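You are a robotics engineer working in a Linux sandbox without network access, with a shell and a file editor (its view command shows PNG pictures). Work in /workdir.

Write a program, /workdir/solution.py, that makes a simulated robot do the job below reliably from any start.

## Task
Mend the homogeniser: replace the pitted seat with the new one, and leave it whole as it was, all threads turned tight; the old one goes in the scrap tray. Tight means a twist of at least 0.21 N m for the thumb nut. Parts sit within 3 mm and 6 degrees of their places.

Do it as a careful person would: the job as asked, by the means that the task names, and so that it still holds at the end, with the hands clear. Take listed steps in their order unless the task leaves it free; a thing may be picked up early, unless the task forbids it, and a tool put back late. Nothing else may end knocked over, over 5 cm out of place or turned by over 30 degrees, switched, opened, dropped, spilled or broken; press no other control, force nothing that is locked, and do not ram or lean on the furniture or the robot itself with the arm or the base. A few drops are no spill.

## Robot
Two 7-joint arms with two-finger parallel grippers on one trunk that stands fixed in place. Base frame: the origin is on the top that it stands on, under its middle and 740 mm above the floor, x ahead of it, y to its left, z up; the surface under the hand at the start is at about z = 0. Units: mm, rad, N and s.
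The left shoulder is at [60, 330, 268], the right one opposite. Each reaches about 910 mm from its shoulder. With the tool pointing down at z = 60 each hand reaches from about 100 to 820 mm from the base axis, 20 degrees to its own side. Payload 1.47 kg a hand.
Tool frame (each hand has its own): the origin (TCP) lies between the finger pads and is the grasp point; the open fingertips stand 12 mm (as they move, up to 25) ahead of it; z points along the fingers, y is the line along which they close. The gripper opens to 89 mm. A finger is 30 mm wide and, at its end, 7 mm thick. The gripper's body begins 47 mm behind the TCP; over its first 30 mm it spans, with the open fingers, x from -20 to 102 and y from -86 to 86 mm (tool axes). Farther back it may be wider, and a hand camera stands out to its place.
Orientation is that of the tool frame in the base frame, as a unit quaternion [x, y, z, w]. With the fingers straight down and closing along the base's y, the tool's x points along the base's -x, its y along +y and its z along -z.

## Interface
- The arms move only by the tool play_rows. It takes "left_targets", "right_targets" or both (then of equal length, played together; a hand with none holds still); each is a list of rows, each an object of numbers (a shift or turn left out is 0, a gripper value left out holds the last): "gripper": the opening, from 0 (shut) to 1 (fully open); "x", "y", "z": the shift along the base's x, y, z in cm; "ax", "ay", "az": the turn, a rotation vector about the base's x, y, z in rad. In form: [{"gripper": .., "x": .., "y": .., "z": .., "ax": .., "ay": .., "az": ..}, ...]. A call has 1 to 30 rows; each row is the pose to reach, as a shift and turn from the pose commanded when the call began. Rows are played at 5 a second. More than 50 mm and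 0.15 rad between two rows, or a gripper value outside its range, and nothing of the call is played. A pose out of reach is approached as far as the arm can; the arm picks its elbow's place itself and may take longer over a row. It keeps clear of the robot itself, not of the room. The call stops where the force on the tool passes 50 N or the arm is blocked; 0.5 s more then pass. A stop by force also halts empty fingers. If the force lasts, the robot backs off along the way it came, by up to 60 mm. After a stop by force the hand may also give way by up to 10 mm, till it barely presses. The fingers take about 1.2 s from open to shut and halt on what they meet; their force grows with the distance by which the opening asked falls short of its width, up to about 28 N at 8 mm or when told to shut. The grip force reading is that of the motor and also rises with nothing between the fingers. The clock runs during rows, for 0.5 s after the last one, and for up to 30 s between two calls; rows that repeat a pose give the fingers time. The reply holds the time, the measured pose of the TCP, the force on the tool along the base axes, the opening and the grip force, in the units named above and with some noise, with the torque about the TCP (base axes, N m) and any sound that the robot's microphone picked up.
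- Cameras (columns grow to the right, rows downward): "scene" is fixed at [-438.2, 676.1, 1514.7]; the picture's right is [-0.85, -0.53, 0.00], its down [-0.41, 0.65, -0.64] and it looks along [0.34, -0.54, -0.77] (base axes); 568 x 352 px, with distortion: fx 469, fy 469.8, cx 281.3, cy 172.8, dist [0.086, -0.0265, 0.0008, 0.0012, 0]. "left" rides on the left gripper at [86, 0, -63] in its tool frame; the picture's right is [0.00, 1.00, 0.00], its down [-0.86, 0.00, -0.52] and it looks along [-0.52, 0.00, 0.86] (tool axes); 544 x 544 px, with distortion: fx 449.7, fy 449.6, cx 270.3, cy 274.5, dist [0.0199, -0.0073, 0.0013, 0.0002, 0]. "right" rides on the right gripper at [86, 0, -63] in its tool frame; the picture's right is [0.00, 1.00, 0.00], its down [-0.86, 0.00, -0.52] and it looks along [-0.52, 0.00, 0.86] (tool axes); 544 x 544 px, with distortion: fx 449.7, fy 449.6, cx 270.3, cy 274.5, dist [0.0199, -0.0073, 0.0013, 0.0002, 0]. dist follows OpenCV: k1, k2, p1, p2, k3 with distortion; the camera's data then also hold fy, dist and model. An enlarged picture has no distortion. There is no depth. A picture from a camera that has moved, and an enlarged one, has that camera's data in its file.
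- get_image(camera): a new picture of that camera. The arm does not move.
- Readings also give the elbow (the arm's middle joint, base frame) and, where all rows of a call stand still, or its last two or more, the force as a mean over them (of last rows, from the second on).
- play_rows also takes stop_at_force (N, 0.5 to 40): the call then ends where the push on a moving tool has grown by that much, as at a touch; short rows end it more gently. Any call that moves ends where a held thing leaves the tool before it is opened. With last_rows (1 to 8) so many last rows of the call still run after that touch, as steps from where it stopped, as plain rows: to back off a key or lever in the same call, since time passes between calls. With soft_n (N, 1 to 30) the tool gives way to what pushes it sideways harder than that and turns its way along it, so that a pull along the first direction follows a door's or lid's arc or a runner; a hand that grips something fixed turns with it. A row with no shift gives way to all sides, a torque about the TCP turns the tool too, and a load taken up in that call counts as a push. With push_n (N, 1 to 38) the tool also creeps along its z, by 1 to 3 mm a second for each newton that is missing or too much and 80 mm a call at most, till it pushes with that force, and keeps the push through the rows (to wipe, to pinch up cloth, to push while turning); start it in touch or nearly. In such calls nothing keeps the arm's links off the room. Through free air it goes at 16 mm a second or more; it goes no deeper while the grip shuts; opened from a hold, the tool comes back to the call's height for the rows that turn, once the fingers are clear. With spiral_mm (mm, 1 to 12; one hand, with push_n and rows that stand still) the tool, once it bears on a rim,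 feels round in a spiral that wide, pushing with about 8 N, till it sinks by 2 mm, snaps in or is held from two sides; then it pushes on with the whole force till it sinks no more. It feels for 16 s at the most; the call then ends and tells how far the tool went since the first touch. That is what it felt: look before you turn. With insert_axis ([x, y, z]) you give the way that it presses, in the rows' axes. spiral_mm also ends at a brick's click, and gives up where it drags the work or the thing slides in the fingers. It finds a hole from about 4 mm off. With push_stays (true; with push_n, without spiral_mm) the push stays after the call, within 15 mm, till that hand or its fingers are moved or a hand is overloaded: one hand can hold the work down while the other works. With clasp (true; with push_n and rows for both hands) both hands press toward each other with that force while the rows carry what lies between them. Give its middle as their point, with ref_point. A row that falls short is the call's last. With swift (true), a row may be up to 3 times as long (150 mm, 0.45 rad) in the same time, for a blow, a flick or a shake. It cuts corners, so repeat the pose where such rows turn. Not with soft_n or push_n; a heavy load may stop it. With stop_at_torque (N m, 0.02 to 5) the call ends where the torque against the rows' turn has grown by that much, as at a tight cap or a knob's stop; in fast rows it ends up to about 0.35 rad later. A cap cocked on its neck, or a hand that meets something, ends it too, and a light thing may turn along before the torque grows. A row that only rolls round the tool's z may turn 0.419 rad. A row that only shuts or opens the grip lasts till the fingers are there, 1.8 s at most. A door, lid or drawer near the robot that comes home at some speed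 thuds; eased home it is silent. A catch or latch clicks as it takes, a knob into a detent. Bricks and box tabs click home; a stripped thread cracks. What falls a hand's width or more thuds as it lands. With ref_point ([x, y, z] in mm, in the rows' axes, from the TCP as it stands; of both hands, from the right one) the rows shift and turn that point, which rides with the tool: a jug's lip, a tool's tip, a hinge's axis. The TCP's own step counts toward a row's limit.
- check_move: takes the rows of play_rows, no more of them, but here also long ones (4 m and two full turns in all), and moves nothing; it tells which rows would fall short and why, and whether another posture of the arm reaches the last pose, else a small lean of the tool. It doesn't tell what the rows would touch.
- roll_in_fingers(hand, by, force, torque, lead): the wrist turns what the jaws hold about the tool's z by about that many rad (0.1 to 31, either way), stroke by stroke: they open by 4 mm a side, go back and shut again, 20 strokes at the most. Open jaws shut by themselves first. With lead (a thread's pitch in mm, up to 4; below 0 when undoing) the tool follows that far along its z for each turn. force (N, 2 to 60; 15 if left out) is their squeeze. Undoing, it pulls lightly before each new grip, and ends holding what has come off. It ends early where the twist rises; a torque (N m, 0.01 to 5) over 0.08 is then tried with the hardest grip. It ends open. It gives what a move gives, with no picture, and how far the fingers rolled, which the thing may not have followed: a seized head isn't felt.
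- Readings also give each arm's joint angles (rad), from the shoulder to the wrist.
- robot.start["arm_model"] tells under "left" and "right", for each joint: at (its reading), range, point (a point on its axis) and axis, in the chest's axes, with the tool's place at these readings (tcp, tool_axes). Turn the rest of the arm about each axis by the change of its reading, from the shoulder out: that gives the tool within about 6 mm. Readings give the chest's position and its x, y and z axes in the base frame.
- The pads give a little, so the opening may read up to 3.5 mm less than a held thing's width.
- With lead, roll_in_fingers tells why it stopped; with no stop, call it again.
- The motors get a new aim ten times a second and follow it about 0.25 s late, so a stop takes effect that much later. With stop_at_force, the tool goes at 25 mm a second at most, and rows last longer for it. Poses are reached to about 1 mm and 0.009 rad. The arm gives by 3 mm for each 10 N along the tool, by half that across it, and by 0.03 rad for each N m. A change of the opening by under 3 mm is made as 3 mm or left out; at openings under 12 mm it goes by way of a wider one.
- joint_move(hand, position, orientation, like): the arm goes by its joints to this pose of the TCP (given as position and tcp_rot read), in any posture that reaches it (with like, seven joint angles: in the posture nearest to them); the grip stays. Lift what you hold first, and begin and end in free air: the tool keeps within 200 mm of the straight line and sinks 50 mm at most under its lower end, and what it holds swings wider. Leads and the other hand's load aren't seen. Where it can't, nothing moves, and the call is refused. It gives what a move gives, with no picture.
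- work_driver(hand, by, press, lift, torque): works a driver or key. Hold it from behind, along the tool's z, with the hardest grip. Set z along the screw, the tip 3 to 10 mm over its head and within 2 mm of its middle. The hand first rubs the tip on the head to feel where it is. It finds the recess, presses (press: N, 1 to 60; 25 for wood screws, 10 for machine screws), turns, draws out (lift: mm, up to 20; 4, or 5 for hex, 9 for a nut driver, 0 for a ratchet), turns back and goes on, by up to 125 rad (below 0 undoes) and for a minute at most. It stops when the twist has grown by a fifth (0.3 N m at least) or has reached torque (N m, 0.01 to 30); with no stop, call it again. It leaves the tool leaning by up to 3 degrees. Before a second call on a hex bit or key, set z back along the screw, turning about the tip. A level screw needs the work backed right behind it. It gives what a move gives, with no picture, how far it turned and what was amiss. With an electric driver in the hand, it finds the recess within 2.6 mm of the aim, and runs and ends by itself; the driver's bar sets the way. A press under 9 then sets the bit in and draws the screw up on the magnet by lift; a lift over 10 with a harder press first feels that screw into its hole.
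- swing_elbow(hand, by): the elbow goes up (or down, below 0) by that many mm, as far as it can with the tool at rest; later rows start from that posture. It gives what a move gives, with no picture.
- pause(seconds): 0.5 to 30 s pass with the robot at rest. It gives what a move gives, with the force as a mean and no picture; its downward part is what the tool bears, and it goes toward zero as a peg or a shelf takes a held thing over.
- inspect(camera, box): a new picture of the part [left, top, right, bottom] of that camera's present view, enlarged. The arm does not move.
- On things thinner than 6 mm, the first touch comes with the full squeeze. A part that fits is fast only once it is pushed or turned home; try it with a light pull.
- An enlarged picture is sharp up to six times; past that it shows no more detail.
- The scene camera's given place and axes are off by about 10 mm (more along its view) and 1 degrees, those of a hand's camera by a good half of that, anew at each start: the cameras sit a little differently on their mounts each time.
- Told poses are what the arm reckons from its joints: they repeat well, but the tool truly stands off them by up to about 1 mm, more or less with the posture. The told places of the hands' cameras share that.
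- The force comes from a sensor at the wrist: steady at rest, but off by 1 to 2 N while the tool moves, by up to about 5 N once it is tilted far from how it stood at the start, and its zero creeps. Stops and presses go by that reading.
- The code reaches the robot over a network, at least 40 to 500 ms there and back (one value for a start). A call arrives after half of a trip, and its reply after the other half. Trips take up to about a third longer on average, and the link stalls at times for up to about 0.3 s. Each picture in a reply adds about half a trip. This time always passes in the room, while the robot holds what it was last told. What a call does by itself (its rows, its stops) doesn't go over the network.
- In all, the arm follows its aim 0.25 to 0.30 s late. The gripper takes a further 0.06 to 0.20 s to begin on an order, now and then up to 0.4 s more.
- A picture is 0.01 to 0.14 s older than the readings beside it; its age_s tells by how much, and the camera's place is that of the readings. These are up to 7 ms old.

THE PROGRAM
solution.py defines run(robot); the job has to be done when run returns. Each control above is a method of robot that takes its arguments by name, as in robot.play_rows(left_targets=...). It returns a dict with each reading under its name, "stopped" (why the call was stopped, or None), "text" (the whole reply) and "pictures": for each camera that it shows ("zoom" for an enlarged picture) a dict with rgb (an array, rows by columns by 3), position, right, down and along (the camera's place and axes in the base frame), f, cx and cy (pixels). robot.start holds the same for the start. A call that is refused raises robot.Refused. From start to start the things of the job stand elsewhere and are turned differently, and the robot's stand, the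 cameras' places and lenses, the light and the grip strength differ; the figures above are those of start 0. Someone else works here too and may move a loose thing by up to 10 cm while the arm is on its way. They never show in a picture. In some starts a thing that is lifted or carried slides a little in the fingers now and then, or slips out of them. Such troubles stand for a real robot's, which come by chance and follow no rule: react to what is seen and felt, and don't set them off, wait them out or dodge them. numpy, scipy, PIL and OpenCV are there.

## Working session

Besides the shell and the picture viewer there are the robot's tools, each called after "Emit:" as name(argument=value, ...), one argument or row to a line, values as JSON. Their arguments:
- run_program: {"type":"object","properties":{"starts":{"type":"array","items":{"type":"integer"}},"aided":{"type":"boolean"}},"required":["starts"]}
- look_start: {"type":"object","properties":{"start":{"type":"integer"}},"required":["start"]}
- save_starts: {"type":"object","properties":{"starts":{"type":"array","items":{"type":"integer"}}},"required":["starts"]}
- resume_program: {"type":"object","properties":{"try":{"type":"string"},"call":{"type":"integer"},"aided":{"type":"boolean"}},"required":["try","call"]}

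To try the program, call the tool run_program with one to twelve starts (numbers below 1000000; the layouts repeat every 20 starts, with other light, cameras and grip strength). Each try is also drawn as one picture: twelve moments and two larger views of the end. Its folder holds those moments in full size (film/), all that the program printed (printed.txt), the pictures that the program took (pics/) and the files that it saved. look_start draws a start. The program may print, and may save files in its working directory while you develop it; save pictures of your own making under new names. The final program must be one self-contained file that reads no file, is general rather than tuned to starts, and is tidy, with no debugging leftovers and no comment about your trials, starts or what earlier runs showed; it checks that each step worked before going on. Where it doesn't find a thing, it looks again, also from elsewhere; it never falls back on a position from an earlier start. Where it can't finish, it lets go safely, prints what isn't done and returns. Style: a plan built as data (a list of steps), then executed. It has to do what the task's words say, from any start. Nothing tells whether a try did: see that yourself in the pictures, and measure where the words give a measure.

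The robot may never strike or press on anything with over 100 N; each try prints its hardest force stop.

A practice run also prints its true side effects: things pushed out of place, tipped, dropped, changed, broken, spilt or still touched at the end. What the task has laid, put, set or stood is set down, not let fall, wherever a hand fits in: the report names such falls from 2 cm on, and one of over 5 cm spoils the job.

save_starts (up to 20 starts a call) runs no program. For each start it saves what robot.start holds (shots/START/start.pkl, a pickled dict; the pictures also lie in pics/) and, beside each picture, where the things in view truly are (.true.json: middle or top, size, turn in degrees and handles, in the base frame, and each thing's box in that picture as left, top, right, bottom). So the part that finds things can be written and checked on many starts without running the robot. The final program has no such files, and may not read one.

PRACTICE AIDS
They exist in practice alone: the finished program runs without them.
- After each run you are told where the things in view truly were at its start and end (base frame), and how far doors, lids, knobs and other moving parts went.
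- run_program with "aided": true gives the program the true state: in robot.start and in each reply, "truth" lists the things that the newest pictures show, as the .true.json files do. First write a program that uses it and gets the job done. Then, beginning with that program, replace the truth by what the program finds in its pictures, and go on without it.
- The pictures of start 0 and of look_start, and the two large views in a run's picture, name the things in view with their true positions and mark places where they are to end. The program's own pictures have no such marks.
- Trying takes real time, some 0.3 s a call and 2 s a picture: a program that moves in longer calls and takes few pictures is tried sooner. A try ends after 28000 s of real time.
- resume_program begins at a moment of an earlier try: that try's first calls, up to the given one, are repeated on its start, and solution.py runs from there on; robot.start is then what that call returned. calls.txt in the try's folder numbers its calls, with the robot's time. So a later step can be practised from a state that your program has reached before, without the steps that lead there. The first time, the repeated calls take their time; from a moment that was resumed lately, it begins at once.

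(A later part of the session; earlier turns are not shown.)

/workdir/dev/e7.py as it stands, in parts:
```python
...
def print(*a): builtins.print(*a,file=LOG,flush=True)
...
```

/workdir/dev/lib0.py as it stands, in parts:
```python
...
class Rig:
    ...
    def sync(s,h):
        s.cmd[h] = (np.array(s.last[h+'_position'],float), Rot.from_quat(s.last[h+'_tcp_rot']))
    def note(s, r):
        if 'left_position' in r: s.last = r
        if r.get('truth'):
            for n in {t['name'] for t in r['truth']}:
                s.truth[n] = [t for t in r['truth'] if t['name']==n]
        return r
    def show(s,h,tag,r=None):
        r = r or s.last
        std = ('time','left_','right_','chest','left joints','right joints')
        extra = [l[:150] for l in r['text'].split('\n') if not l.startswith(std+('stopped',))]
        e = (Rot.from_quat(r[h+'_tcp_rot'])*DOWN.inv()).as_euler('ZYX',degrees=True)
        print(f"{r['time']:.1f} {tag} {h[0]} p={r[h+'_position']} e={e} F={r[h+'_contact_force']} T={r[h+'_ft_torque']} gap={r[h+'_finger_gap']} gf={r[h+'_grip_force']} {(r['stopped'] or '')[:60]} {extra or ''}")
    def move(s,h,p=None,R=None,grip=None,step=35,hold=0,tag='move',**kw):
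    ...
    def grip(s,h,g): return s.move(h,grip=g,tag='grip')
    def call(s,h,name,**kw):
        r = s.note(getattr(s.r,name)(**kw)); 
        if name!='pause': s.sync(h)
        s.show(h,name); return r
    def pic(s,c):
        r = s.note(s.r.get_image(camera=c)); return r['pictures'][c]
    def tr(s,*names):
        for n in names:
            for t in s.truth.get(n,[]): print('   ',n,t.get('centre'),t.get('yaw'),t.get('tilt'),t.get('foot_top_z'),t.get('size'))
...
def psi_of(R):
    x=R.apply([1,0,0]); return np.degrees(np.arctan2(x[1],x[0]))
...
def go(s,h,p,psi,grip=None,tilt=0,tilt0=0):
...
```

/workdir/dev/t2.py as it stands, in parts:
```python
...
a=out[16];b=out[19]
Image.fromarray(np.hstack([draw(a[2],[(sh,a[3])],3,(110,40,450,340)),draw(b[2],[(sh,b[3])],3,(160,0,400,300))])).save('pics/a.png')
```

```bash
cd /workdir && for s in 1 6 ; do echo "== $s"; sed 's/  */ /g; s/\[.stops so far[^]]*\]//; s/e=\[[^]]*\]//; s/(right hand): the force on the tool//;s/(left hand): the force on the tool//' runs/011_start$s/log.txt | sed -n '100,165p' | grep -v "homog\|0 \[0.0, 17\|stroke" | cut -c1-150; done; sed -n '104,112p' runs/011_start2/log.txt | cut -c1-200
```

```text
== 1
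308.0 move r p=[297.5, -116.4, 117.5]  F=[-0.8, -0.2, -0.4] T=[0.03, -0.12, -0.01] gap=44.0 gf=0.0 
309.5 grip r p=[297.5, -116.4, 117.6]  F=[-0.6, 0.2, -0.4] T=[0.0, -0.13, 0.01] gap=26.0 gf=28.3 
312.9 move r p=[298.0, -116.4, 165.0]  F=[-0.5, 0.0, -2.5] T=[0.0, -0.09, -0.01] gap=26.0 gf=27.9 
323.7 move r p=[269.6, -291.9, 25.4]  F=[-0.9, 0.1, -2.9] T=[-0.03, -0.15, 0.0] gap=26.0 gf=28.0 stopped in row 8  changed 
325.0 grip r p=[269.8, -291.9, 25.5]  F=[-0.9, 0.2, -0.2] T=[-0.05, -0.14, -0.01] gap=48.9 gf=0.0 
339.3 move r p=[298.1, -114.6, 79.7]  F=[-1.0, -0.1, -0.3] T=[0.01, -0.16, 0.0] gap=54.7 gf=0.0 
341.4 move r p=[298.0, -114.5, 65.8]  F=[-0.9, 0.1, -0.4] T=[-0.01, -0.14, -0.01] gap=54.7 gf=0.2 
342.9 grip r p=[298.0, -114.3, 65.9]  F=[-0.6, -0.2, -0.2] T=[0.04, -0.12, -0.02] gap=37.9 gf=27.6 
348.3 move r p=[298.2, -114.6, 175.2]  F=[-1.0, 0.2, -2.8] T=[-0.03, -0.15, -0.01] gap=37.9 gf=27.8 
 valve guide [298.0, -115.0, 153.0] -74.0 0 [139.0, 167.0] [106.0, 38.0, 28.0]
 valve plunger [299.0, -115.0, 182.0] -74.0 0 [147.0, 217.0] [26.0, 26.0, 70.0]
 valve spring [299.0, -115.0, 187.0] -74.0 0 [175.0, 199.0] [21.0, 21.0, 24.0]
360.3 move r p=[189.7, -489.2, 36.1]  F=[-1.0, 0.0, -2.6] T=[-0.02, -0.15, -0.01] gap=37.9 gf=28.1 stopped in row 14  change 
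361.2 grip r p=[189.9, -489.2, 36.1]  F=[-0.6, 0.5, -0.1] T=[-0.07, -0.1, -0.01] gap=54.7 gf=0.1 stopped in row 1  passed 
 valve guide [189.0, -488.0, 14.0] 106.0 0 [0.0, 28.0] [106.0, 38.0, 28.0]
 valve plunger [189.0, -488.0, 43.0] 106.0 0 [8.0, 78.0] [26.0, 26.0, 70.0]
 valve spring [189.0, -489.0, 48.0] 106.0 0 [36.0, 60.0] [21.0, 21.0, 24.0]
375.5 move r p=[297.7, -115.5, 80.4]  F=[-0.6, 0.4, 0.0] T=[-0.06, -0.1, -0.01] gap=38.8 gf=0.1 
378.6 move r p=[297.8, -115.2, 56.1]  F=[-0.7, 0.3, -0.3] T=[-0.06, -0.12, -0.01] gap=38.8 gf=0.0 
380.1 grip r p=[297.8, -115.2, 56.2]  F=[-1.1, 0.3, -0.2] T=[-0.03, -0.14, -0.01] gap=23.9 gf=28.2 
383.9 move r p=[298.2, -115.6, 69.9]  F=[-0.9, 0.1, -0.8] T=[-0.02, -0.14, -0.01] gap=23.9 gf=28.2 
393.5 move r p=[330.2, -428.2, 36.1]  F=[-0.7, 0.3, -0.2] T=[-0.05, -0.15, -0.02] gap=23.9 gf=28.1 stopped in row 9  changed 
394.8 grip r p=[330.2, -428.2, 36.0]  F=[-1.0, 0.3, -0.5] T=[-0.05, -0.15, 0.0] gap=44.8 gf=0.0 
 pitted seat [330.0, -428.0, 13.0] 180.0 0 [4.0, 22.0] [24.0, 24.0, 18.0]
406.7 move l p=[347.8, 298.6, 36.1]  F=[1.1, -0.5, 0.5] T=[0.09, 0.16, 0.0] gap=44.4 gf=0.1 
408.2 grip l p=[347.8, 298.6, 36.3]  F=[1.0, -0.4, 0.7] T=[0.07, 0.17, 0.01] gap=23.7 gf=27.7 
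418.6 move l p=[298.0, -115.3, 79.6]  F=[0.9, -0.2, -0.1] T=[0.05, 0.12, 0.01] gap=23.7 gf=28.1 
 align new seat [0. 0. 0.] -88.0 0
 align new seat [0. 0. 0.] -88.0 0
 aligned [ 0. 0. 57.]
427.2 move l p=[298.2, -115.4, 56.3]  F=[1.0, -0.6, 0.9] T=[0.06, 0.14, 0.01] gap=23.7 gf=28.0 stopped in row 26  changed 
428.3 pause l p=[298.2, -115.4, 56.3]  F=[1.0, -0.5, 0.9] T=[0.07, 0.14, 0.02] gap=23.7 gf=27.9 
 new seat [298.0, -115.0, 33.0] -88.0 0 [24.0, 42.0] [24.0, 24.0, 18.0]
430.0 grip l p=[298.2, -115.4, 56.2]  F=[0.9, -0.2, 0.6] T=[0.05, 0.14, 0.01] gap=39.6 gf=0.1 
 new seat [298.0, -115.0, 33.0] -88.0 0 [24.0, 42.0] [24.0, 24.0, 18.0]
447.5 move r p=[188.5, -487.8, 37.1]  F=[-0.9, 0.6, -0.4] T=[-0.1, -0.14, -0.01] gap=54.7 gf=0.1 
449.0 grip r p=[188.5, -487.7, 37.2]  F=[-1.1, 0.3, 0.4] T=[0.09, -0.12, 0.0] gap=37.9 gf=27.9 
 align valve guide [ 1. -1. 0.] -74.0 0
 align valve guide [0. 0. 0.] -74.0 0
 aligned [ 0. 0. 143.]
 valve guide [298.0, -115.0, 143.0] -74.0 0 [129.0, 157.0] [106.0, 38.0, 28.0]
 valve plunger [298.0, -115.0, 172.0] -74.0 0 [137.0, 207.0] [26.0, 26.0, 70.0]
465.2 move r p=[298.3, -116.0, 140.7]  F=[-0.4, 0.4, -2.6] T=[-0.07, -0.08, -0.02] gap=37.9 gf=28.2 
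468.7 move r p=[297.7, -116.1, 85.5]  F=[-0.3, 0.5, -2.8] T=[-0.05, -0.12, -0.01] gap=37.9 gf=27.3 
472.5 move r p=[297.7, -116.0, 67.6]  F=[-0.5, 0.6, -1.9] T=[-0.1, -0.08, -0.01] gap=37.9 gf=28.2 stopped in row 16  change 
474.1 grip r p=[298.0, -115.9, 66.8]  F=[-0.6, 0.2, -0.4] T=[-0.03, -0.09, -0.02] gap=54.7 gf=0.0 
 valve guide [298.0, -115.0, 44.0] -74.0 0 [30.0, 58.0] [106.0, 38.0, 28.0]
 valve plunger [298.0, -115.0, 77.0] -74.0 0 [42.0, 112.0] [26.0, 26.0, 70.0]
 valve spring [297.0, -115.0, 82.0] -75.0 0 [70.0, 94.0] [21.0, 21.0, 24.0]
489.3 move r p=[269.9, -293.0, 25.6]  F=[-0.6, 0.5, -0.3] T=[-0.08, -0.09, -0.02] gap=48.9 gf=0.0 
490.8 grip r p=[269.8, -293.0, 25.7]  F=[-0.5, 0.7, 0.3] T=[0.03, -0.03, -0.03] gap=26.0 gf=27.5 
 align yoke [0. 1. 0.] -74.0 0
 align yoke [0. 0. 0.] -74.0 0
 aligned [ 0. 1. 132.]
508.4 move r p=[298.3, -114.4, 119.7]  F=[-1.0, 0.5, -2.8] T=[-0.08, -0.16, -0.01] gap=26.0 gf=27.8 stopped in row 25  change 
510.2 grip r p=[298.4, -114.3, 119.8]  F=[-0.9, 0.5, -0.6] T=[-0.07, -0.15, -0.01] gap=48.9 gf=0.0 
 yoke [298.0, -114.0, 100.0] -74.0 0 [94.0, 106.0] [106.0, 26.0, 12.0]
 valve plunger [298.0, -115.0, 77.0] -74.0 0 [42.0, 112.0] [26.0, 26.0, 70.0]
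 valve spring [297.0, -115.0, 82.0] -75.0 0 [70.0, 94.0] [21.0, 21.0, 24.0]
520.4 move r p=[180.1, 9.5, 27.5]  F=[-0.9, 0.7, -0.3] T=[-0.11, -0.14, -0.02] gap=44.8 gf=0.0 
521.9 grip r p=[180.1, 9.6, 27.7]  F=[-0.7, 0.6, -0.3] T=[-0.1, -0.1, -0.01] gap=29.3 gf=28.2 
 align thumb nut [ 1.03 -0.45 0. ] -6.0 0
== 6
294.9 move r p=[223.0, -121.7, 118.6]  F=[-0.3, 0.0, 0.0] T=[0.0, -0.04, 0.01] gap=44.4 gf=0.1 
296.3 grip r p=[223.0, -121.7, 118.6]  F=[-0.3, 0.0, 0.2] T=[0.01, -0.04, 0.01] gap=26.0 gf=27.8 
299.4 move r p=[222.8, -121.6, 164.9]  F=[-0.4, -0.1, -2.3] T=[0.02, -0.07, 0.0] gap=26.0 gf=27.5 
309.2 move r p=[259.6, -390.4, 26.2]  F=[-0.5, 0.0, -2.3] T=[0.01, -0.07, 0.01] gap=26.0 gf=28.1 stopped in row 7  changed 
310.6 grip r p=[259.6, -390.4, 26.2]  F=[-0.3, 0.1, 0.1] T=[-0.01, -0.05, 0.0] gap=48.8 gf=0.1 
323.7 move r p=[223.3, -121.0, 79.7]  F=[-0.3, 0.1, 0.0] T=[0.0, -0.06, 0.01] gap=54.8 gf=0.0 
325.7 move r p=[223.1, -121.2, 65.6]  F=[-0.5, 0.0, 0.1] T=[0.01, -0.07, 0.0] gap=54.8 gf=0.0 
327.6 grip r p=[223.1, -121.2, 65.7]  F=[-1.0, -0.6, 1.3] T=[-0.07, -0.11, -0.02] gap=38.0 gf=28.3 
332.7 move r p=[222.6, -120.8, 174.5]  F=[-0.4, 0.1, -2.5] T=[-0.01, -0.06, 0.0] gap=38.0 gf=27.5 
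 valve guide [223.0, -121.0, 153.0] -91.0 0 [139.0, 167.0] [106.0, 38.0, 28.0]
 valve plunger [223.0, -120.0, 182.0] -91.0 0 [147.0, 217.0] [26.0, 26.0, 70.0]
 valve spring [223.0, -120.0, 187.0] -91.0 0 [175.0, 199.0] [21.0, 21.0, 24.0]
343.8 move r p=[369.8, -439.5, 35.7]  F=[-0.4, 0.1, -2.2] T=[-0.01, -0.06, 0.0] gap=38.0 gf=28.1 stopped in row 14  change 
345.0 grip r p=[369.8, -439.5, 35.7]  F=[-0.3, 0.0, 0.2] T=[0.0, -0.05, 0.0] gap=54.8 gf=0.1 
 valve guide [370.0, -439.0, 14.0] 89.0 0 [0.0, 28.0] [106.0, 38.0, 28.0]
 valve plunger [369.0, -440.0, 43.0] 89.0 0 [8.0, 78.0] [26.0, 26.0, 70.0]
 valve spring [369.0, -440.0, 48.0] 89.0 0 [36.0, 60.0] [21.0, 21.0, 24.0]
358.1 move r p=[222.9, -121.6, 79.8]  F=[-0.4, 0.1, 0.1] T=[0.0, -0.07, 0.0] gap=39.6 gf=0.1 
361.1 move r p=[223.7, -121.1, 55.6]  F=[-0.5, 0.1, 0.1] T=[0.0, -0.08, 0.0] gap=39.6 gf=0.1 
362.5 grip r p=[223.8, -121.1, 55.7]  F=[-0.3, 0.0, 0.3] T=[0.01, -0.09, 0.01] gap=24.0 gf=28.1 
366.0 move r p=[222.8, -121.5, 70.3]  F=[-0.4, 0.0, -0.7] T=[0.0, -0.07, 0.0] gap=24.0 gf=28.2 
374.9 move r p=[272.7, -617.2, 35.7]  F=[-0.6, -0.1, 0.6] T=[0.0, -0.07, 0.01] gap=24.0 gf=27.6 stopped in row 9  changed 
376.1 grip r p=[272.7, -617.2, 35.7]  F=[-0.5, -0.1, 0.3] T=[0.02, -0.08, 0.0] gap=44.8 gf=0.2 
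 pitted seat [272.0, -617.0, 13.0] 180.0 0 [4.0, 22.0] [24.0, 24.0, 18.0]
387.9 move l p=[331.8, 216.6, 36.5]  F=[0.5, 0.8, 0.4] T=[-0.12, 0.08, 0.0] gap=44.8 gf=0.1 
389.3 grip l p=[331.9, 216.5, 36.5]  F=[0.3, 1.0, 0.4] T=[-0.14, 0.04, 0.01] gap=24.0 gf=27.8 
398.6 move l p=[223.7, -121.0, 80.0]  F=[0.1, 0.9, 0.0] T=[-0.12, 0.02, 0.01] gap=24.0 gf=27.9 
 align new seat [-1. -1. 0.] -94.0 0
 align new seat [0. 0. 0.] -94.0 0
 aligned [ 0. 0. 56.]
406.2 move l p=[222.9, -122.2, 56.6]  F=[0.1, 1.3, 0.8] T=[-0.11, 0.03, 0.0] gap=24.0 gf=28.2 stopped in row 26  changed 
407.2 pause l p=[223.0, -122.3, 56.6]  F=[-0.2, 1.2, 0.5] T=[-0.16, 0.0, 0.0] gap=24.0 gf=28.0 
 new seat [223.0, -121.0, 33.0] -94.0 0 [24.0, 42.0] [24.0, 24.0, 18.0]
408.5 grip l p=[222.5, -121.6, 56.5]  F=[0.2, 1.4, 0.1] T=[-0.2, 0.02, 0.0] gap=39.6 gf=0.0 
 new seat [223.0, -121.0, 33.0] -93.0 0 [24.0, 42.0] [24.0, 24.0, 18.0]
425.8 move r p=[369.8, -439.2, 36.1]  F=[-0.5, -0.2, 0.1] T=[0.03, -0.08, 0.0] gap=54.8 gf=0.0 
427.6 grip r p=[369.8, -439.2, 36.2]  F=[-0.9, 0.6, 2.1] T=[0.21, 0.04, 0.02] gap=38.0 gf=27.2 
 align valve guide [0. 1. 0.] -91.0 0
 align valve guide [ 1. -1. 0.] -91.0 0
 aligned [ 0. 0. 144.]
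 valve guide [223.0, -121.0, 144.0] -91.0 0 [130.0, 158.0] [106.0, 38.0, 28.0]
 valve plunger [223.0, -120.0, 173.0] -91.0 0 [138.0, 208.0] [26.0, 26.0, 70.0]
442.2 move r p=[223.3, -120.7, 140.0]  F=[-0.4, -0.1, -1.9] T=[0.01, -0.07, 0.0] gap=38.0 gf=27.9 
445.6 move r p=[223.4, -120.8, 85.3]  F=[-0.4, 0.0, -2.1] T=[0.01, -0.06, 0.0] gap=38.0 gf=28.0 
449.1 move r p=[223.9, -120.9, 66.8]  F=[-0.4, -0.1, -1.0] T=[0.02, -0.07, -0.01] gap=38.0 gf=28.5 stopped in row 15  change 
450.4 grip r p=[224.0, -120.8, 66.9]  F=[-0.3, -0.1, 0.2] T=[0.03, -0.05, -0.01] gap=54.8 gf=0.1 
 valve guide [224.0, -121.0, 44.0] -91.0 0 [30.0, 58.0] [106.0, 38.0, 28.0]
 valve plunger [224.0, -120.0, 77.0] -91.0 0 [42.0, 112.0] [26.0, 26.0, 70.0]
 valve spring [224.0, -120.0, 82.0] -91.0 0 [70.0, 94.0] [21.0, 21.0, 24.0]
464.4 move r p=[259.1, -390.2, 25.6]  F=[-0.2, -0.2, 0.2] T=[0.03, -0.05, 0.0] gap=48.8 gf=0.2 
466.1 grip r p=[259.3, -390.4, 25.9]  F=[-0.3, -0.2, 0.2] T=[0.04, -0.05, -0.01] gap=26.0 gf=27.6 
 align yoke [ 0. -1. 0.] -91.0 0
 align yoke [0. 1. 0.] -91.0 0
 aligned [ 0. 1. 132.]
478.5 move r p=[223.0, -121.3, 146.3]  F=[-0.3, -0.2, -2.1] T=[0.03, -0.06, 0.0] gap=26.0 gf=27.9 stopped in row 6  changed 
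479.8 grip r p=[223.0, -121.3, 146.3]  F=[-0.3, -0.1, 0.2] T=[0.03, -0.04, 0.0] gap=48.8 gf=0.0 
 yoke [223.0, -122.0, 100.0] -91.0 0 [94.0, 106.0] [106.0, 26.0, 12.0]
 valve plunger [224.0, -121.0, 77.0] -91.0 0 [42.0, 112.0] [26.0, 26.0, 70.0]
 valve spring [223.0, -121.0, 82.0] -91.0 0 [70.0, 94.0] [21.0, 21.0, 24.0]
488.7 move r p=[190.3, 50.3, 26.8]  F=[-0.4, -0.1, 0.2] T=[0.02, -0.05, -0.01] gap=44.8 gf=0.0 
490.1 grip r p=[190.2, 50.3, 26.8]  F=[-0.2, -0.3, 0.7] T=[0.04, -0.03, -0.01] gap=29.2 gf=27.9 
 align thumb nut [0.3 0.01 0. ] -21.0 0
316.7 grip r p=[279.7, 40.5, 26.7] e=[-114.81    0.03   -0.25] F=[0.3, 0.3, 0.3] T=[-0.04, 0.05, -0.01] gap=48.8 gf=0.2  
326.2 move r p=[288.9, -150.4, 79.9] e=[-115.16   -0.03    0.25] F=[0.5, 0.4, 0.5] T=[-0.06, 0.07, -0.01] gap=55.0 gf=0.0  
328.2 move r p=[289.0, -150.0, 65.4] e=[-115.16   -0.03    0.25] F=[0.2, 0.2, 0.5] T=[-0.02, 0.04, -0.01] gap=55.0 gf=0.1  
330.2 grip r p=[288.7, -150.0, 65.5] e=[-115.16   -0.06    0.1 ] F=[-0.2, 0.6, 0.9] T=[0.07, -0.06, 0.01] gap=37.8 gf=27.9  
332.7 move r p=[289.2, -150.5, 110.8] e=[-115.16    0.23    0.28] F=[0.4, 0.5, 0.3] T=[-0.07, 0.06, -0.02] gap=20.3 gf=8.0 stopped in row 10 (right hand): the held thing left the tool 
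    valve guide [289.0, -150.0, 44.0] -115.0 0 [30.0, 58.0] [106.0, 38.0, 28.0]
    valve plunger [289.0, -150.0, 77.0] -117.0 0 [42.0, 112.0] [26.0, 26.0, 70.0]
    valve spring [289.0, -150.0, 82.0] -118.0 0 [70.0, 94.0] [21.0, 21.0, 24.0]
339.3 move r p=[180.5, 90.2, 45.0] e=[-114.91    0.22   -0.13] F=[0.4, 0.7, 1.0] T=[-0.05, 0.04, -0.01] gap=19.5 gf=28.0 stopped in row 10 (right hand): the force on the tool change 
```

```bash
cd /workdir && cat > dev/view.py <<'EOF'
import pickle,sys,numpy as np,cv2
from PIL import Image
# view.py run cols scale tag[:n]...
L=pickle.load(open(f'runs/{sys.argv[1]}/log.pkl','rb'))
if len(sys.argv)==2: print([(i,e['tag']) for i,e in enumerate(L)]); sys.exit()
cols=int(sys.argv[2]); sc=float(sys.argv[3]); ims=[]
for t in sys.argv[4:]:
    e=L[int(t)]; im=cv2.resize(np.ascontiguousarray(e['pic']['rgb']),None,fx=sc,fy=sc,interpolation=cv2.INTER_AREA)
    cv2.putText(im,f"{t} {e['tag']}",(4,14),0,0.5,(255,255,0),1); ims.append(im)
while len(ims)%cols: ims.append(ims[0]*0)
Image.fromarray(np.vstack([np.hstack(ims[i:i+cols]) for i in range(0,len(ims),cols)])).save('pics/a.png')
EOF
python3 dev/view.py 011_start16
```

```text
[(0, 'survey'), (1, 'survey'), (2, 'survey'), (3, 'survey'), (4, 'above nut'), (5, 'nut held'), (6, 'above spot'), (7, 'parked'), (8, 'parked high'), (9, 'above nut'), (10, 'nut held'), (11, 'above spot'), (12, 'parked'), (13, 'parked high'), (14, 'above yoke'), (15, 'yoke gripped'), (16, 'yoke held'), (17, 'above spot'), (18, 'parked'), (19, 'parked high'), (20, 'above guide'), (21, 'guide gripped'), (22, 'guide held'), (23, 'above spot'), (24, 'parked'), (25, 'parked high'), (26, 'above old'), (27, 'old gripped'), (28, 'old held'), (29, 'above scrap'), (30, 'scrapped'), (31, 'above new'), (32, 'above new low'), (33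, 'new gripped'), (34, 'new held'), (35, 'new above block'), (36, 'new above pocket'), (37, 'aligned new seat'), (38, 'aligned new seat'), (39, 'new in'), (40, 'new seated'), (41, 'above parked valve guide'), (42, 'fetched valve guide'), (43, 'guide above'), (44, 'aligned valve guide'), (45, 'aligned valve guide'), (46, 'guide in'), (47, 'guide seated'), (48, 'above parked yoke'), (49, 'fetched yoke'), (50, 'yoke above'), (51, 'aligned yoke'), (52, 'aligned yoke'), (53, 'yoke in'), (54, 'yoke seated'), (55, 'above parked thumb nut'), (56, 'fetched thumb nut'), (57, 'nut above'), (58, 'aligned thumb nut'), (59, 'aligned thumb nut'), (60, 'nut on'), (61, 'nut turned'), (62, 'nut turned'), (63, 'nut turned'), (64, 'nut turned'), (65, 'nut turned'), (66, 'nut turned'), (67, 'nut snug'), (68, 'nut tight'), (69, 'above parked thumb nut'), (70, 'fetched thumb nut'), (71, 'nut above'), (72, 'aligned thumb nut'), (73, 'aligned thumb nut'), (74, 'nut on'), (75, 'nut turned'), (76, 'nut turned'), (77, 'nut tight')]
```

```bash
cd /workdir && python3 dev/view.py 011_start16 5 0.68 4 5 7 8 14 16 18 19 20 22 24 25 26 28 29 30 31 32 34 35
```

```text
(no output)
```

View /workdir/pics/a.png

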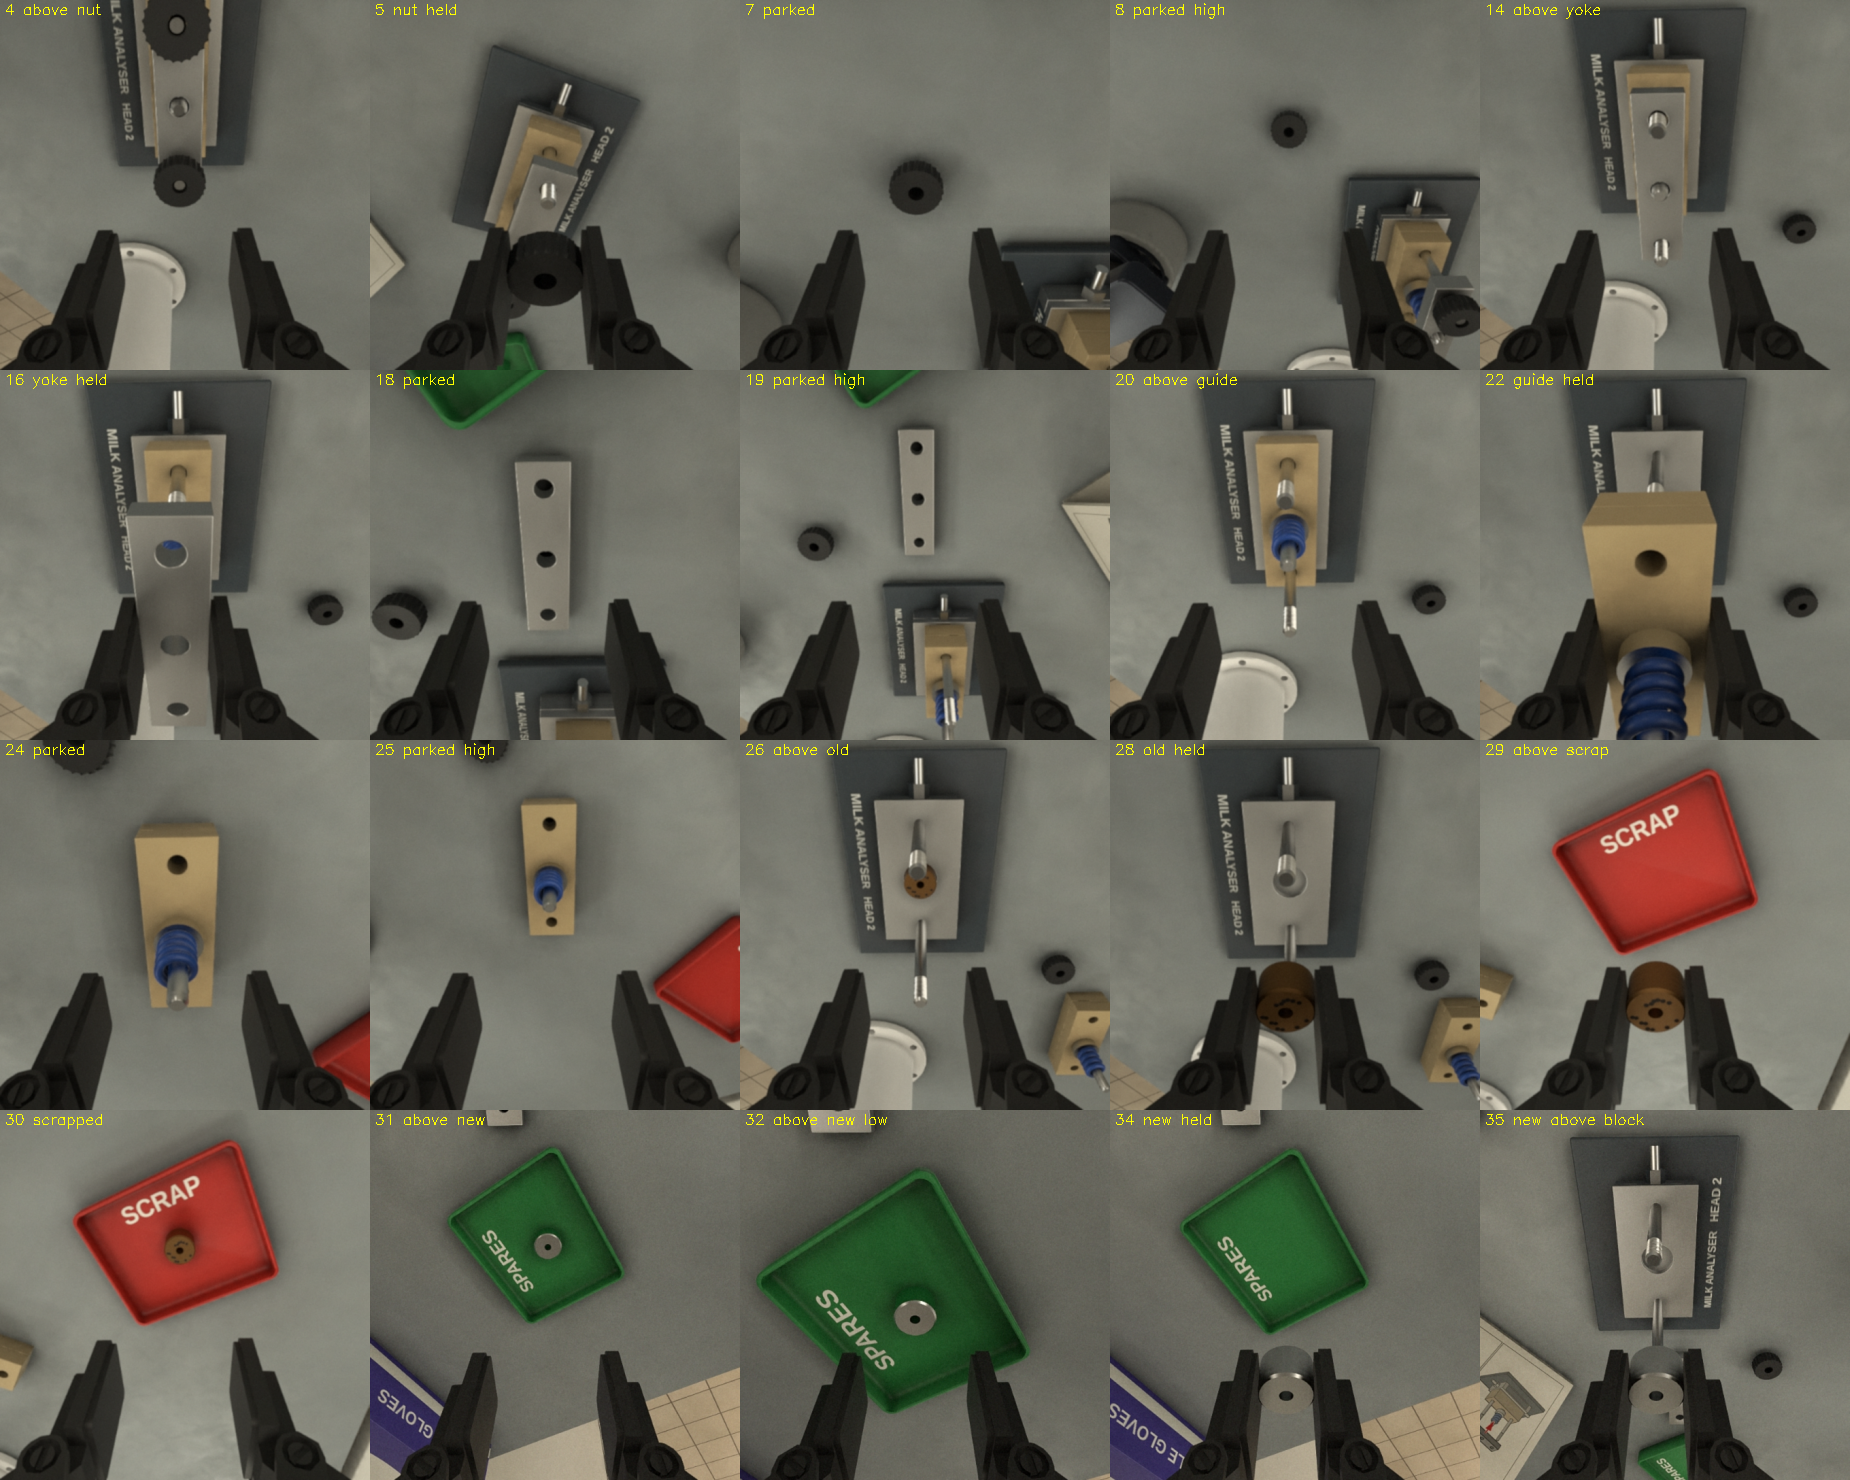

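```bash
cd /workdir && python3 dev/view.py 011_start16 4 0.85 36 39 40 43 46 47 50 53 54 57 60 77
```

```text
(no output)
```

View /workdir/pics/a.png

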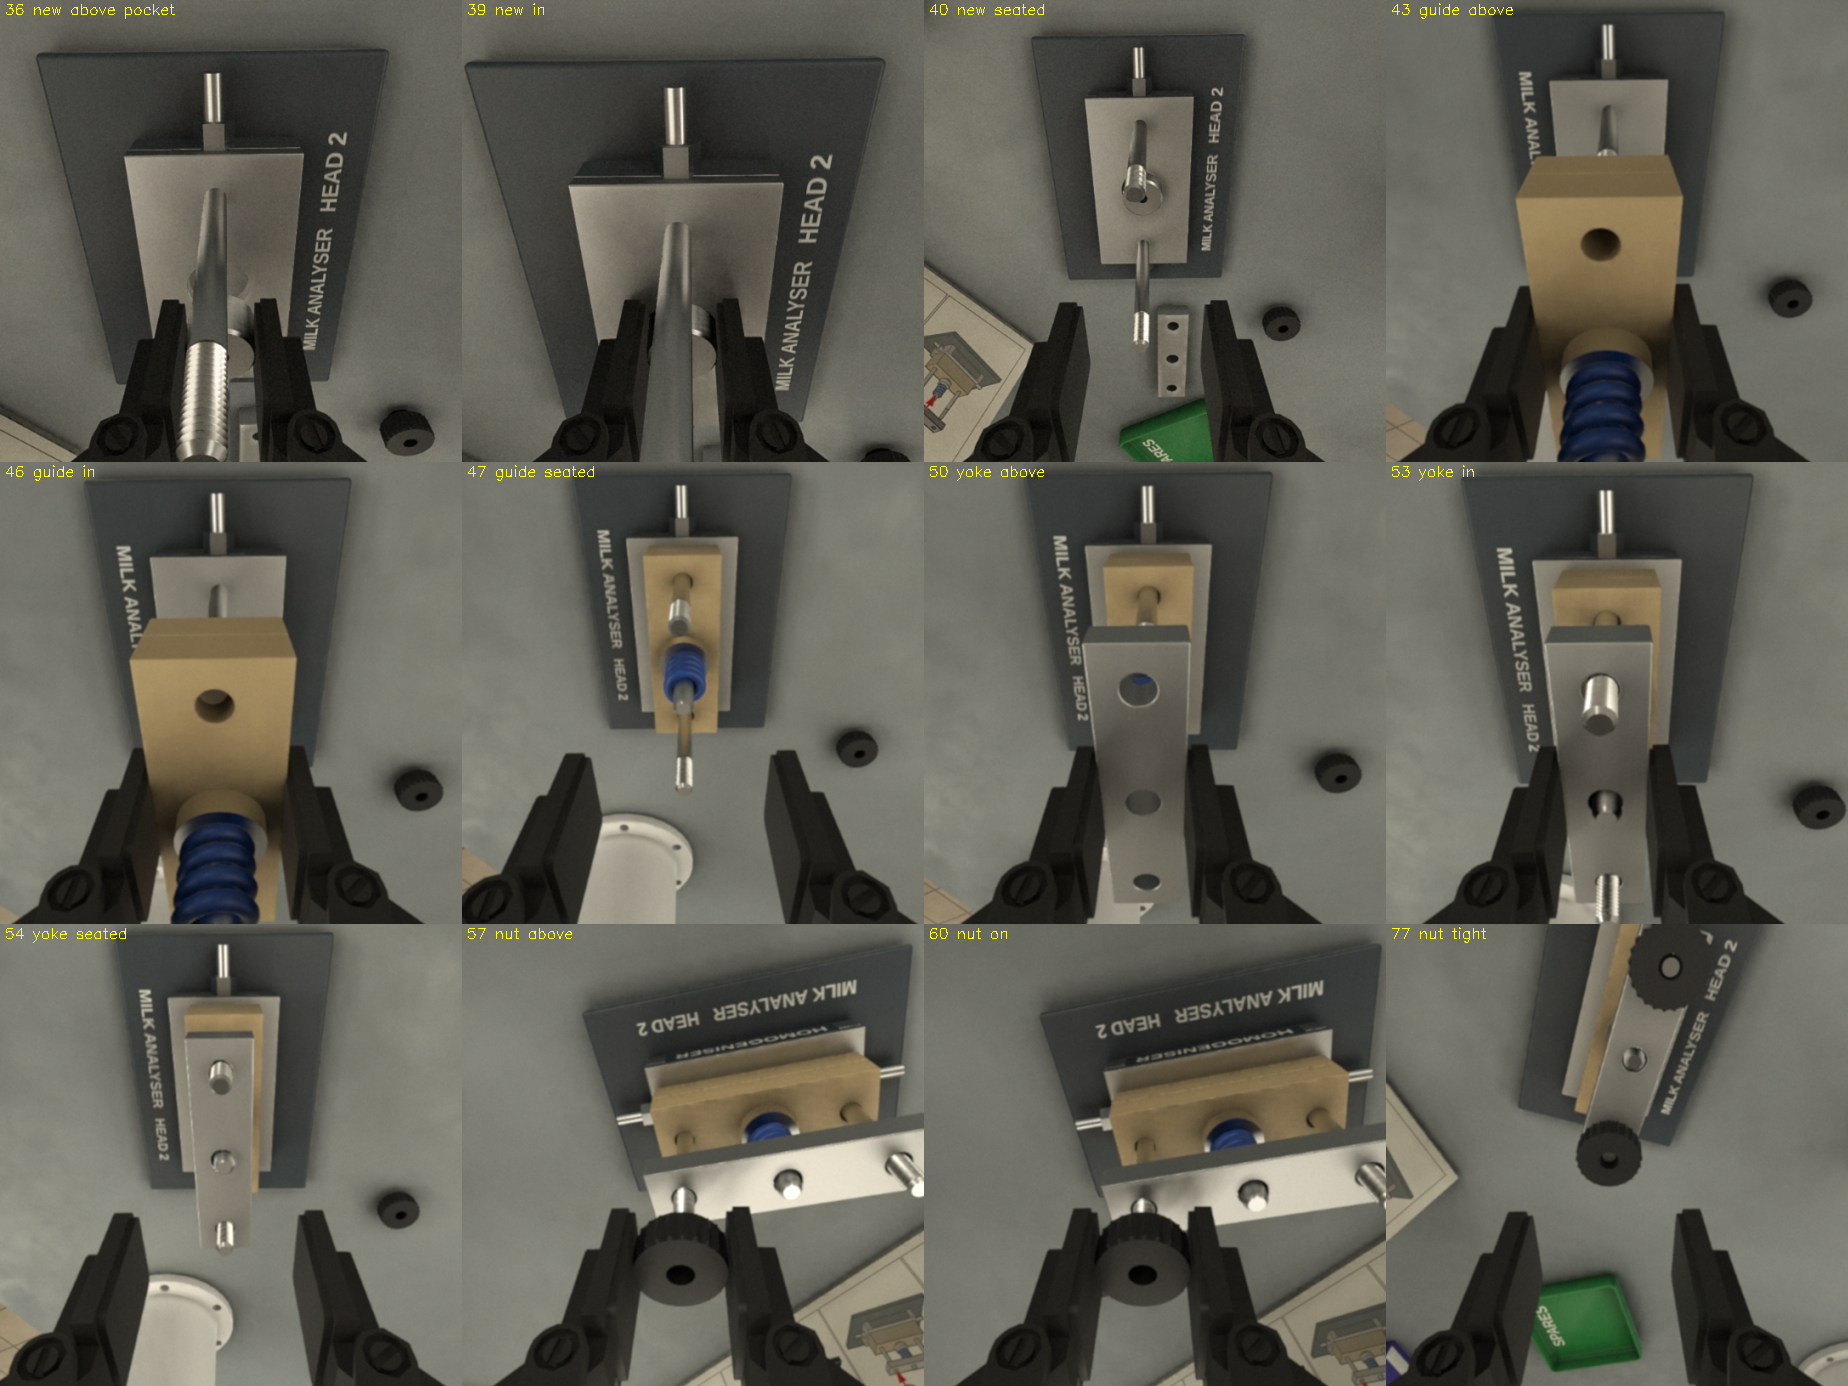

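```bash
cd /workdir && cat > dev/e8.py <<'EOF'
import builtins
LOG=open('log.txt','w')
def print(*a,**k): builtins.print(*a,file=LOG,flush=True,**k)
def run(robot):
    g = Rig(robot); h='right'
    Z=lambda z:np.array([0,0,z])
    t=g.truth['homogeniser block'][0]; B=np.array(t['centre'])*[1,1,0]; yaw=t['yaw']
    g.move('left',[330,0,420],tag='go'); g.go('left',[330,600,380],0)
    u=np.array([np.cos(np.radians(yaw)),np.sin(np.radians(yaw)),0]); N=B+40*u
    g.go(h,N+Z(250),0,grip=0.5); g.move(h,N+Z(160),tag='go'); g.move(h,N+Z(133),step=10,stop_at_force=5)
    g.call(h,'pause',seconds=0.5)
    def steps(a,n,lim):
        for i in range(n):
            r=robot.play_rows(right_targets=[dict(az=a)]*3); g.note(r)
            print(f"{psi_of(Rot.from_quat(r[h+'_tcp_rot'])):.1f}:{r[h+'_ft_torque'][2]:.2f}",end=' ')
            if 'heard' in r['text']: print([l for l in r['text'].split('\n') if 'heard' in l])
            if abs(r[h+'_ft_torque'][2])>lim: break
        print(); g.sync(h); g.show(h,'end'); g.pic(h); g.tr('thumb nut','homogeniser block')
    g.grip(h,0); g.pic(h); g.tr('thumb nut')
    print('undo'); steps(0.02,25,9); steps(0.1,6,9)
    print('tighten'); steps(-0.05,40,0.3)
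    print('hold'); steps(0,4,9)
    print('regrip'); g.grip(h,0.45); g.grip(h,0); steps(-0.01,12,0.33)
    g.grip(h,0.45); g.grip(h,0); print('undo'); steps(0.01,14,9); steps(0.2,3,9)
    print('guarded 0.05 rows')
    r=g.note(robot.play_rows(right_targets=[dict(az=-0.05*k) for k in range(1,31)],stop_at_torque=0.1)); g.sync(h); g.show(h,'guarded'); steps(0,2,9)
    g.grip(h,0.45); g.grip(h,0); steps(0.01,14,9); steps(0.3,4,9)
    print('fast rows')
    r=g.note(robot.play_rows(right_targets=[dict(az=-0.4*k) for k in range(1,6)],stop_at_torque=0.1)); g.sync(h); g.show(h,'fast'); steps(0,2,9)
    print('overtighten'); steps(-0.03,30,3)
    g.grip(h,0.45); g.move(h,N+Z(200),tag='go'); g.pic(h); g.tr('thumb nut','yoke')
EOF
cat dev/lib0.py dev/e8.py > solution.py
```

```text
(no output)
```

Emit:
run_program(
  starts=[6,1],
  aided=true,
)

```text
start 6: the program ran to its end; ended at 192 s after 166 calls; force stops 0; side effects: none; picture: runs/012_start6/film.png
truly, at the start (base frame, mm): homogeniser block middle [223.0, -121.0, 61.0], turned -91.0 degrees; new seat middle [331.0, 217.0, 13.0], turned -93.0 degrees; valve guide middle [223.0, -121.0, 44.0], turned -91.0 degrees; valve plunger middle [223.0, -121.0, 77.0], turned -91.0 degrees; yoke middle [223.0, -121.0, 100.0], turned -91.0 degrees; thumb nut middle [224.0, -81.0, 114.0], turned -91.0 degrees; thumb nut middle [222.0, -161.0, 114.0], turned -91.0 degrees; scrap top [272.0, -617.0, 4.0], turned -109.0 degrees; leaflet middle [496.0, -107.0, 133.0], turned -94.0 degrees; scrap tray middle [272.0, -617.0, 9.0], turned -109.0 degrees
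truly, at the end (base frame, mm): homogeniser block middle [223.0, -121.0, 61.0], turned -91.0 degrees; new seat middle [331.0, 217.0, 13.0], turned -93.0 degrees; valve guide middle [223.0, -121.0, 44.0], turned -91.0 degrees; valve plunger middle [223.0, -121.0, 77.0], turned -92.0 degrees; valve spring middle [223.0, -121.0, 82.0], turned -92.0 degrees; yoke middle [223.0, -121.0, 100.0], turned -92.0 degrees; thumb nut middle [224.0, -81.0, 114.0], turned -91.0 degrees; thumb nut middle [222.0, -161.0, 114.0], turned -91.0 degrees; scrap top [272.0, -617.0, 4.0], turned -109.0 degrees; leaflet middle [496.0, -107.0, 133.0], turned -94.0 degrees; spares tray middle [339.0, 217.0, 9.0], turned -93.0 degrees

start 1: the program ran to its end; ended at 212 s after 163 calls; force stops 0; side effects: none; picture: runs/012_start1/film.png
truly, at the start (base frame, mm): homogeniser block middle [298.0, -115.0, 61.0], turned -74.0 degrees; new seat middle [348.0, 299.0, 13.0], turned -88.0 degrees; valve guide middle [298.0, -115.0, 44.0], turned -74.0 degrees; valve plunger middle [298.0, -115.0, 77.0], turned -74.0 degrees; yoke middle [298.0, -115.0, 100.0], turned -73.0 degrees; thumb nut middle [287.0, -77.0, 114.0], turned -74.0 degrees; thumb nut middle [309.0, -153.0, 114.0], turned -74.0 degrees; scrap top [330.0, -428.0, 4.0], turned -103.0 degrees; leaflet middle [521.0, -71.0, 133.0], turned -83.0 degrees; scrap tray middle [330.0, -428.0, 9.0], turned -103.0 degrees; wipes pack middle [635.0, -520.0, 38.0], turned -90.0 degrees
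truly, at the end (base frame, mm): homogeniser block middle [298.0, -115.0, 61.0], turned -74.0 degrees; new seat middle [348.0, 299.0, 13.0], turned -88.0 degrees; valve guide middle [298.0, -115.0, 44.0], turned -74.0 degrees; valve plunger middle [297.0, -115.0, 77.0], turned -75.0 degrees; valve spring middle [297.0, -115.0, 82.0], turned -75.0 degrees; yoke middle [297.0, -115.0, 100.0], turned -74.0 degrees; thumb nut middle [287.0, -77.0, 114.0], turned -74.0 degrees; thumb nut middle [309.0, -154.0, 114.0], turned -74.0 degrees; scrap top [330.0, -428.0, 4.0], turned -103.0 degrees; leaflet middle [521.0, -71.0, 133.0], turned -83.0 degrees; scrap tray middle [330.0, -428.0, 9.0], turned -103.0 degrees
```

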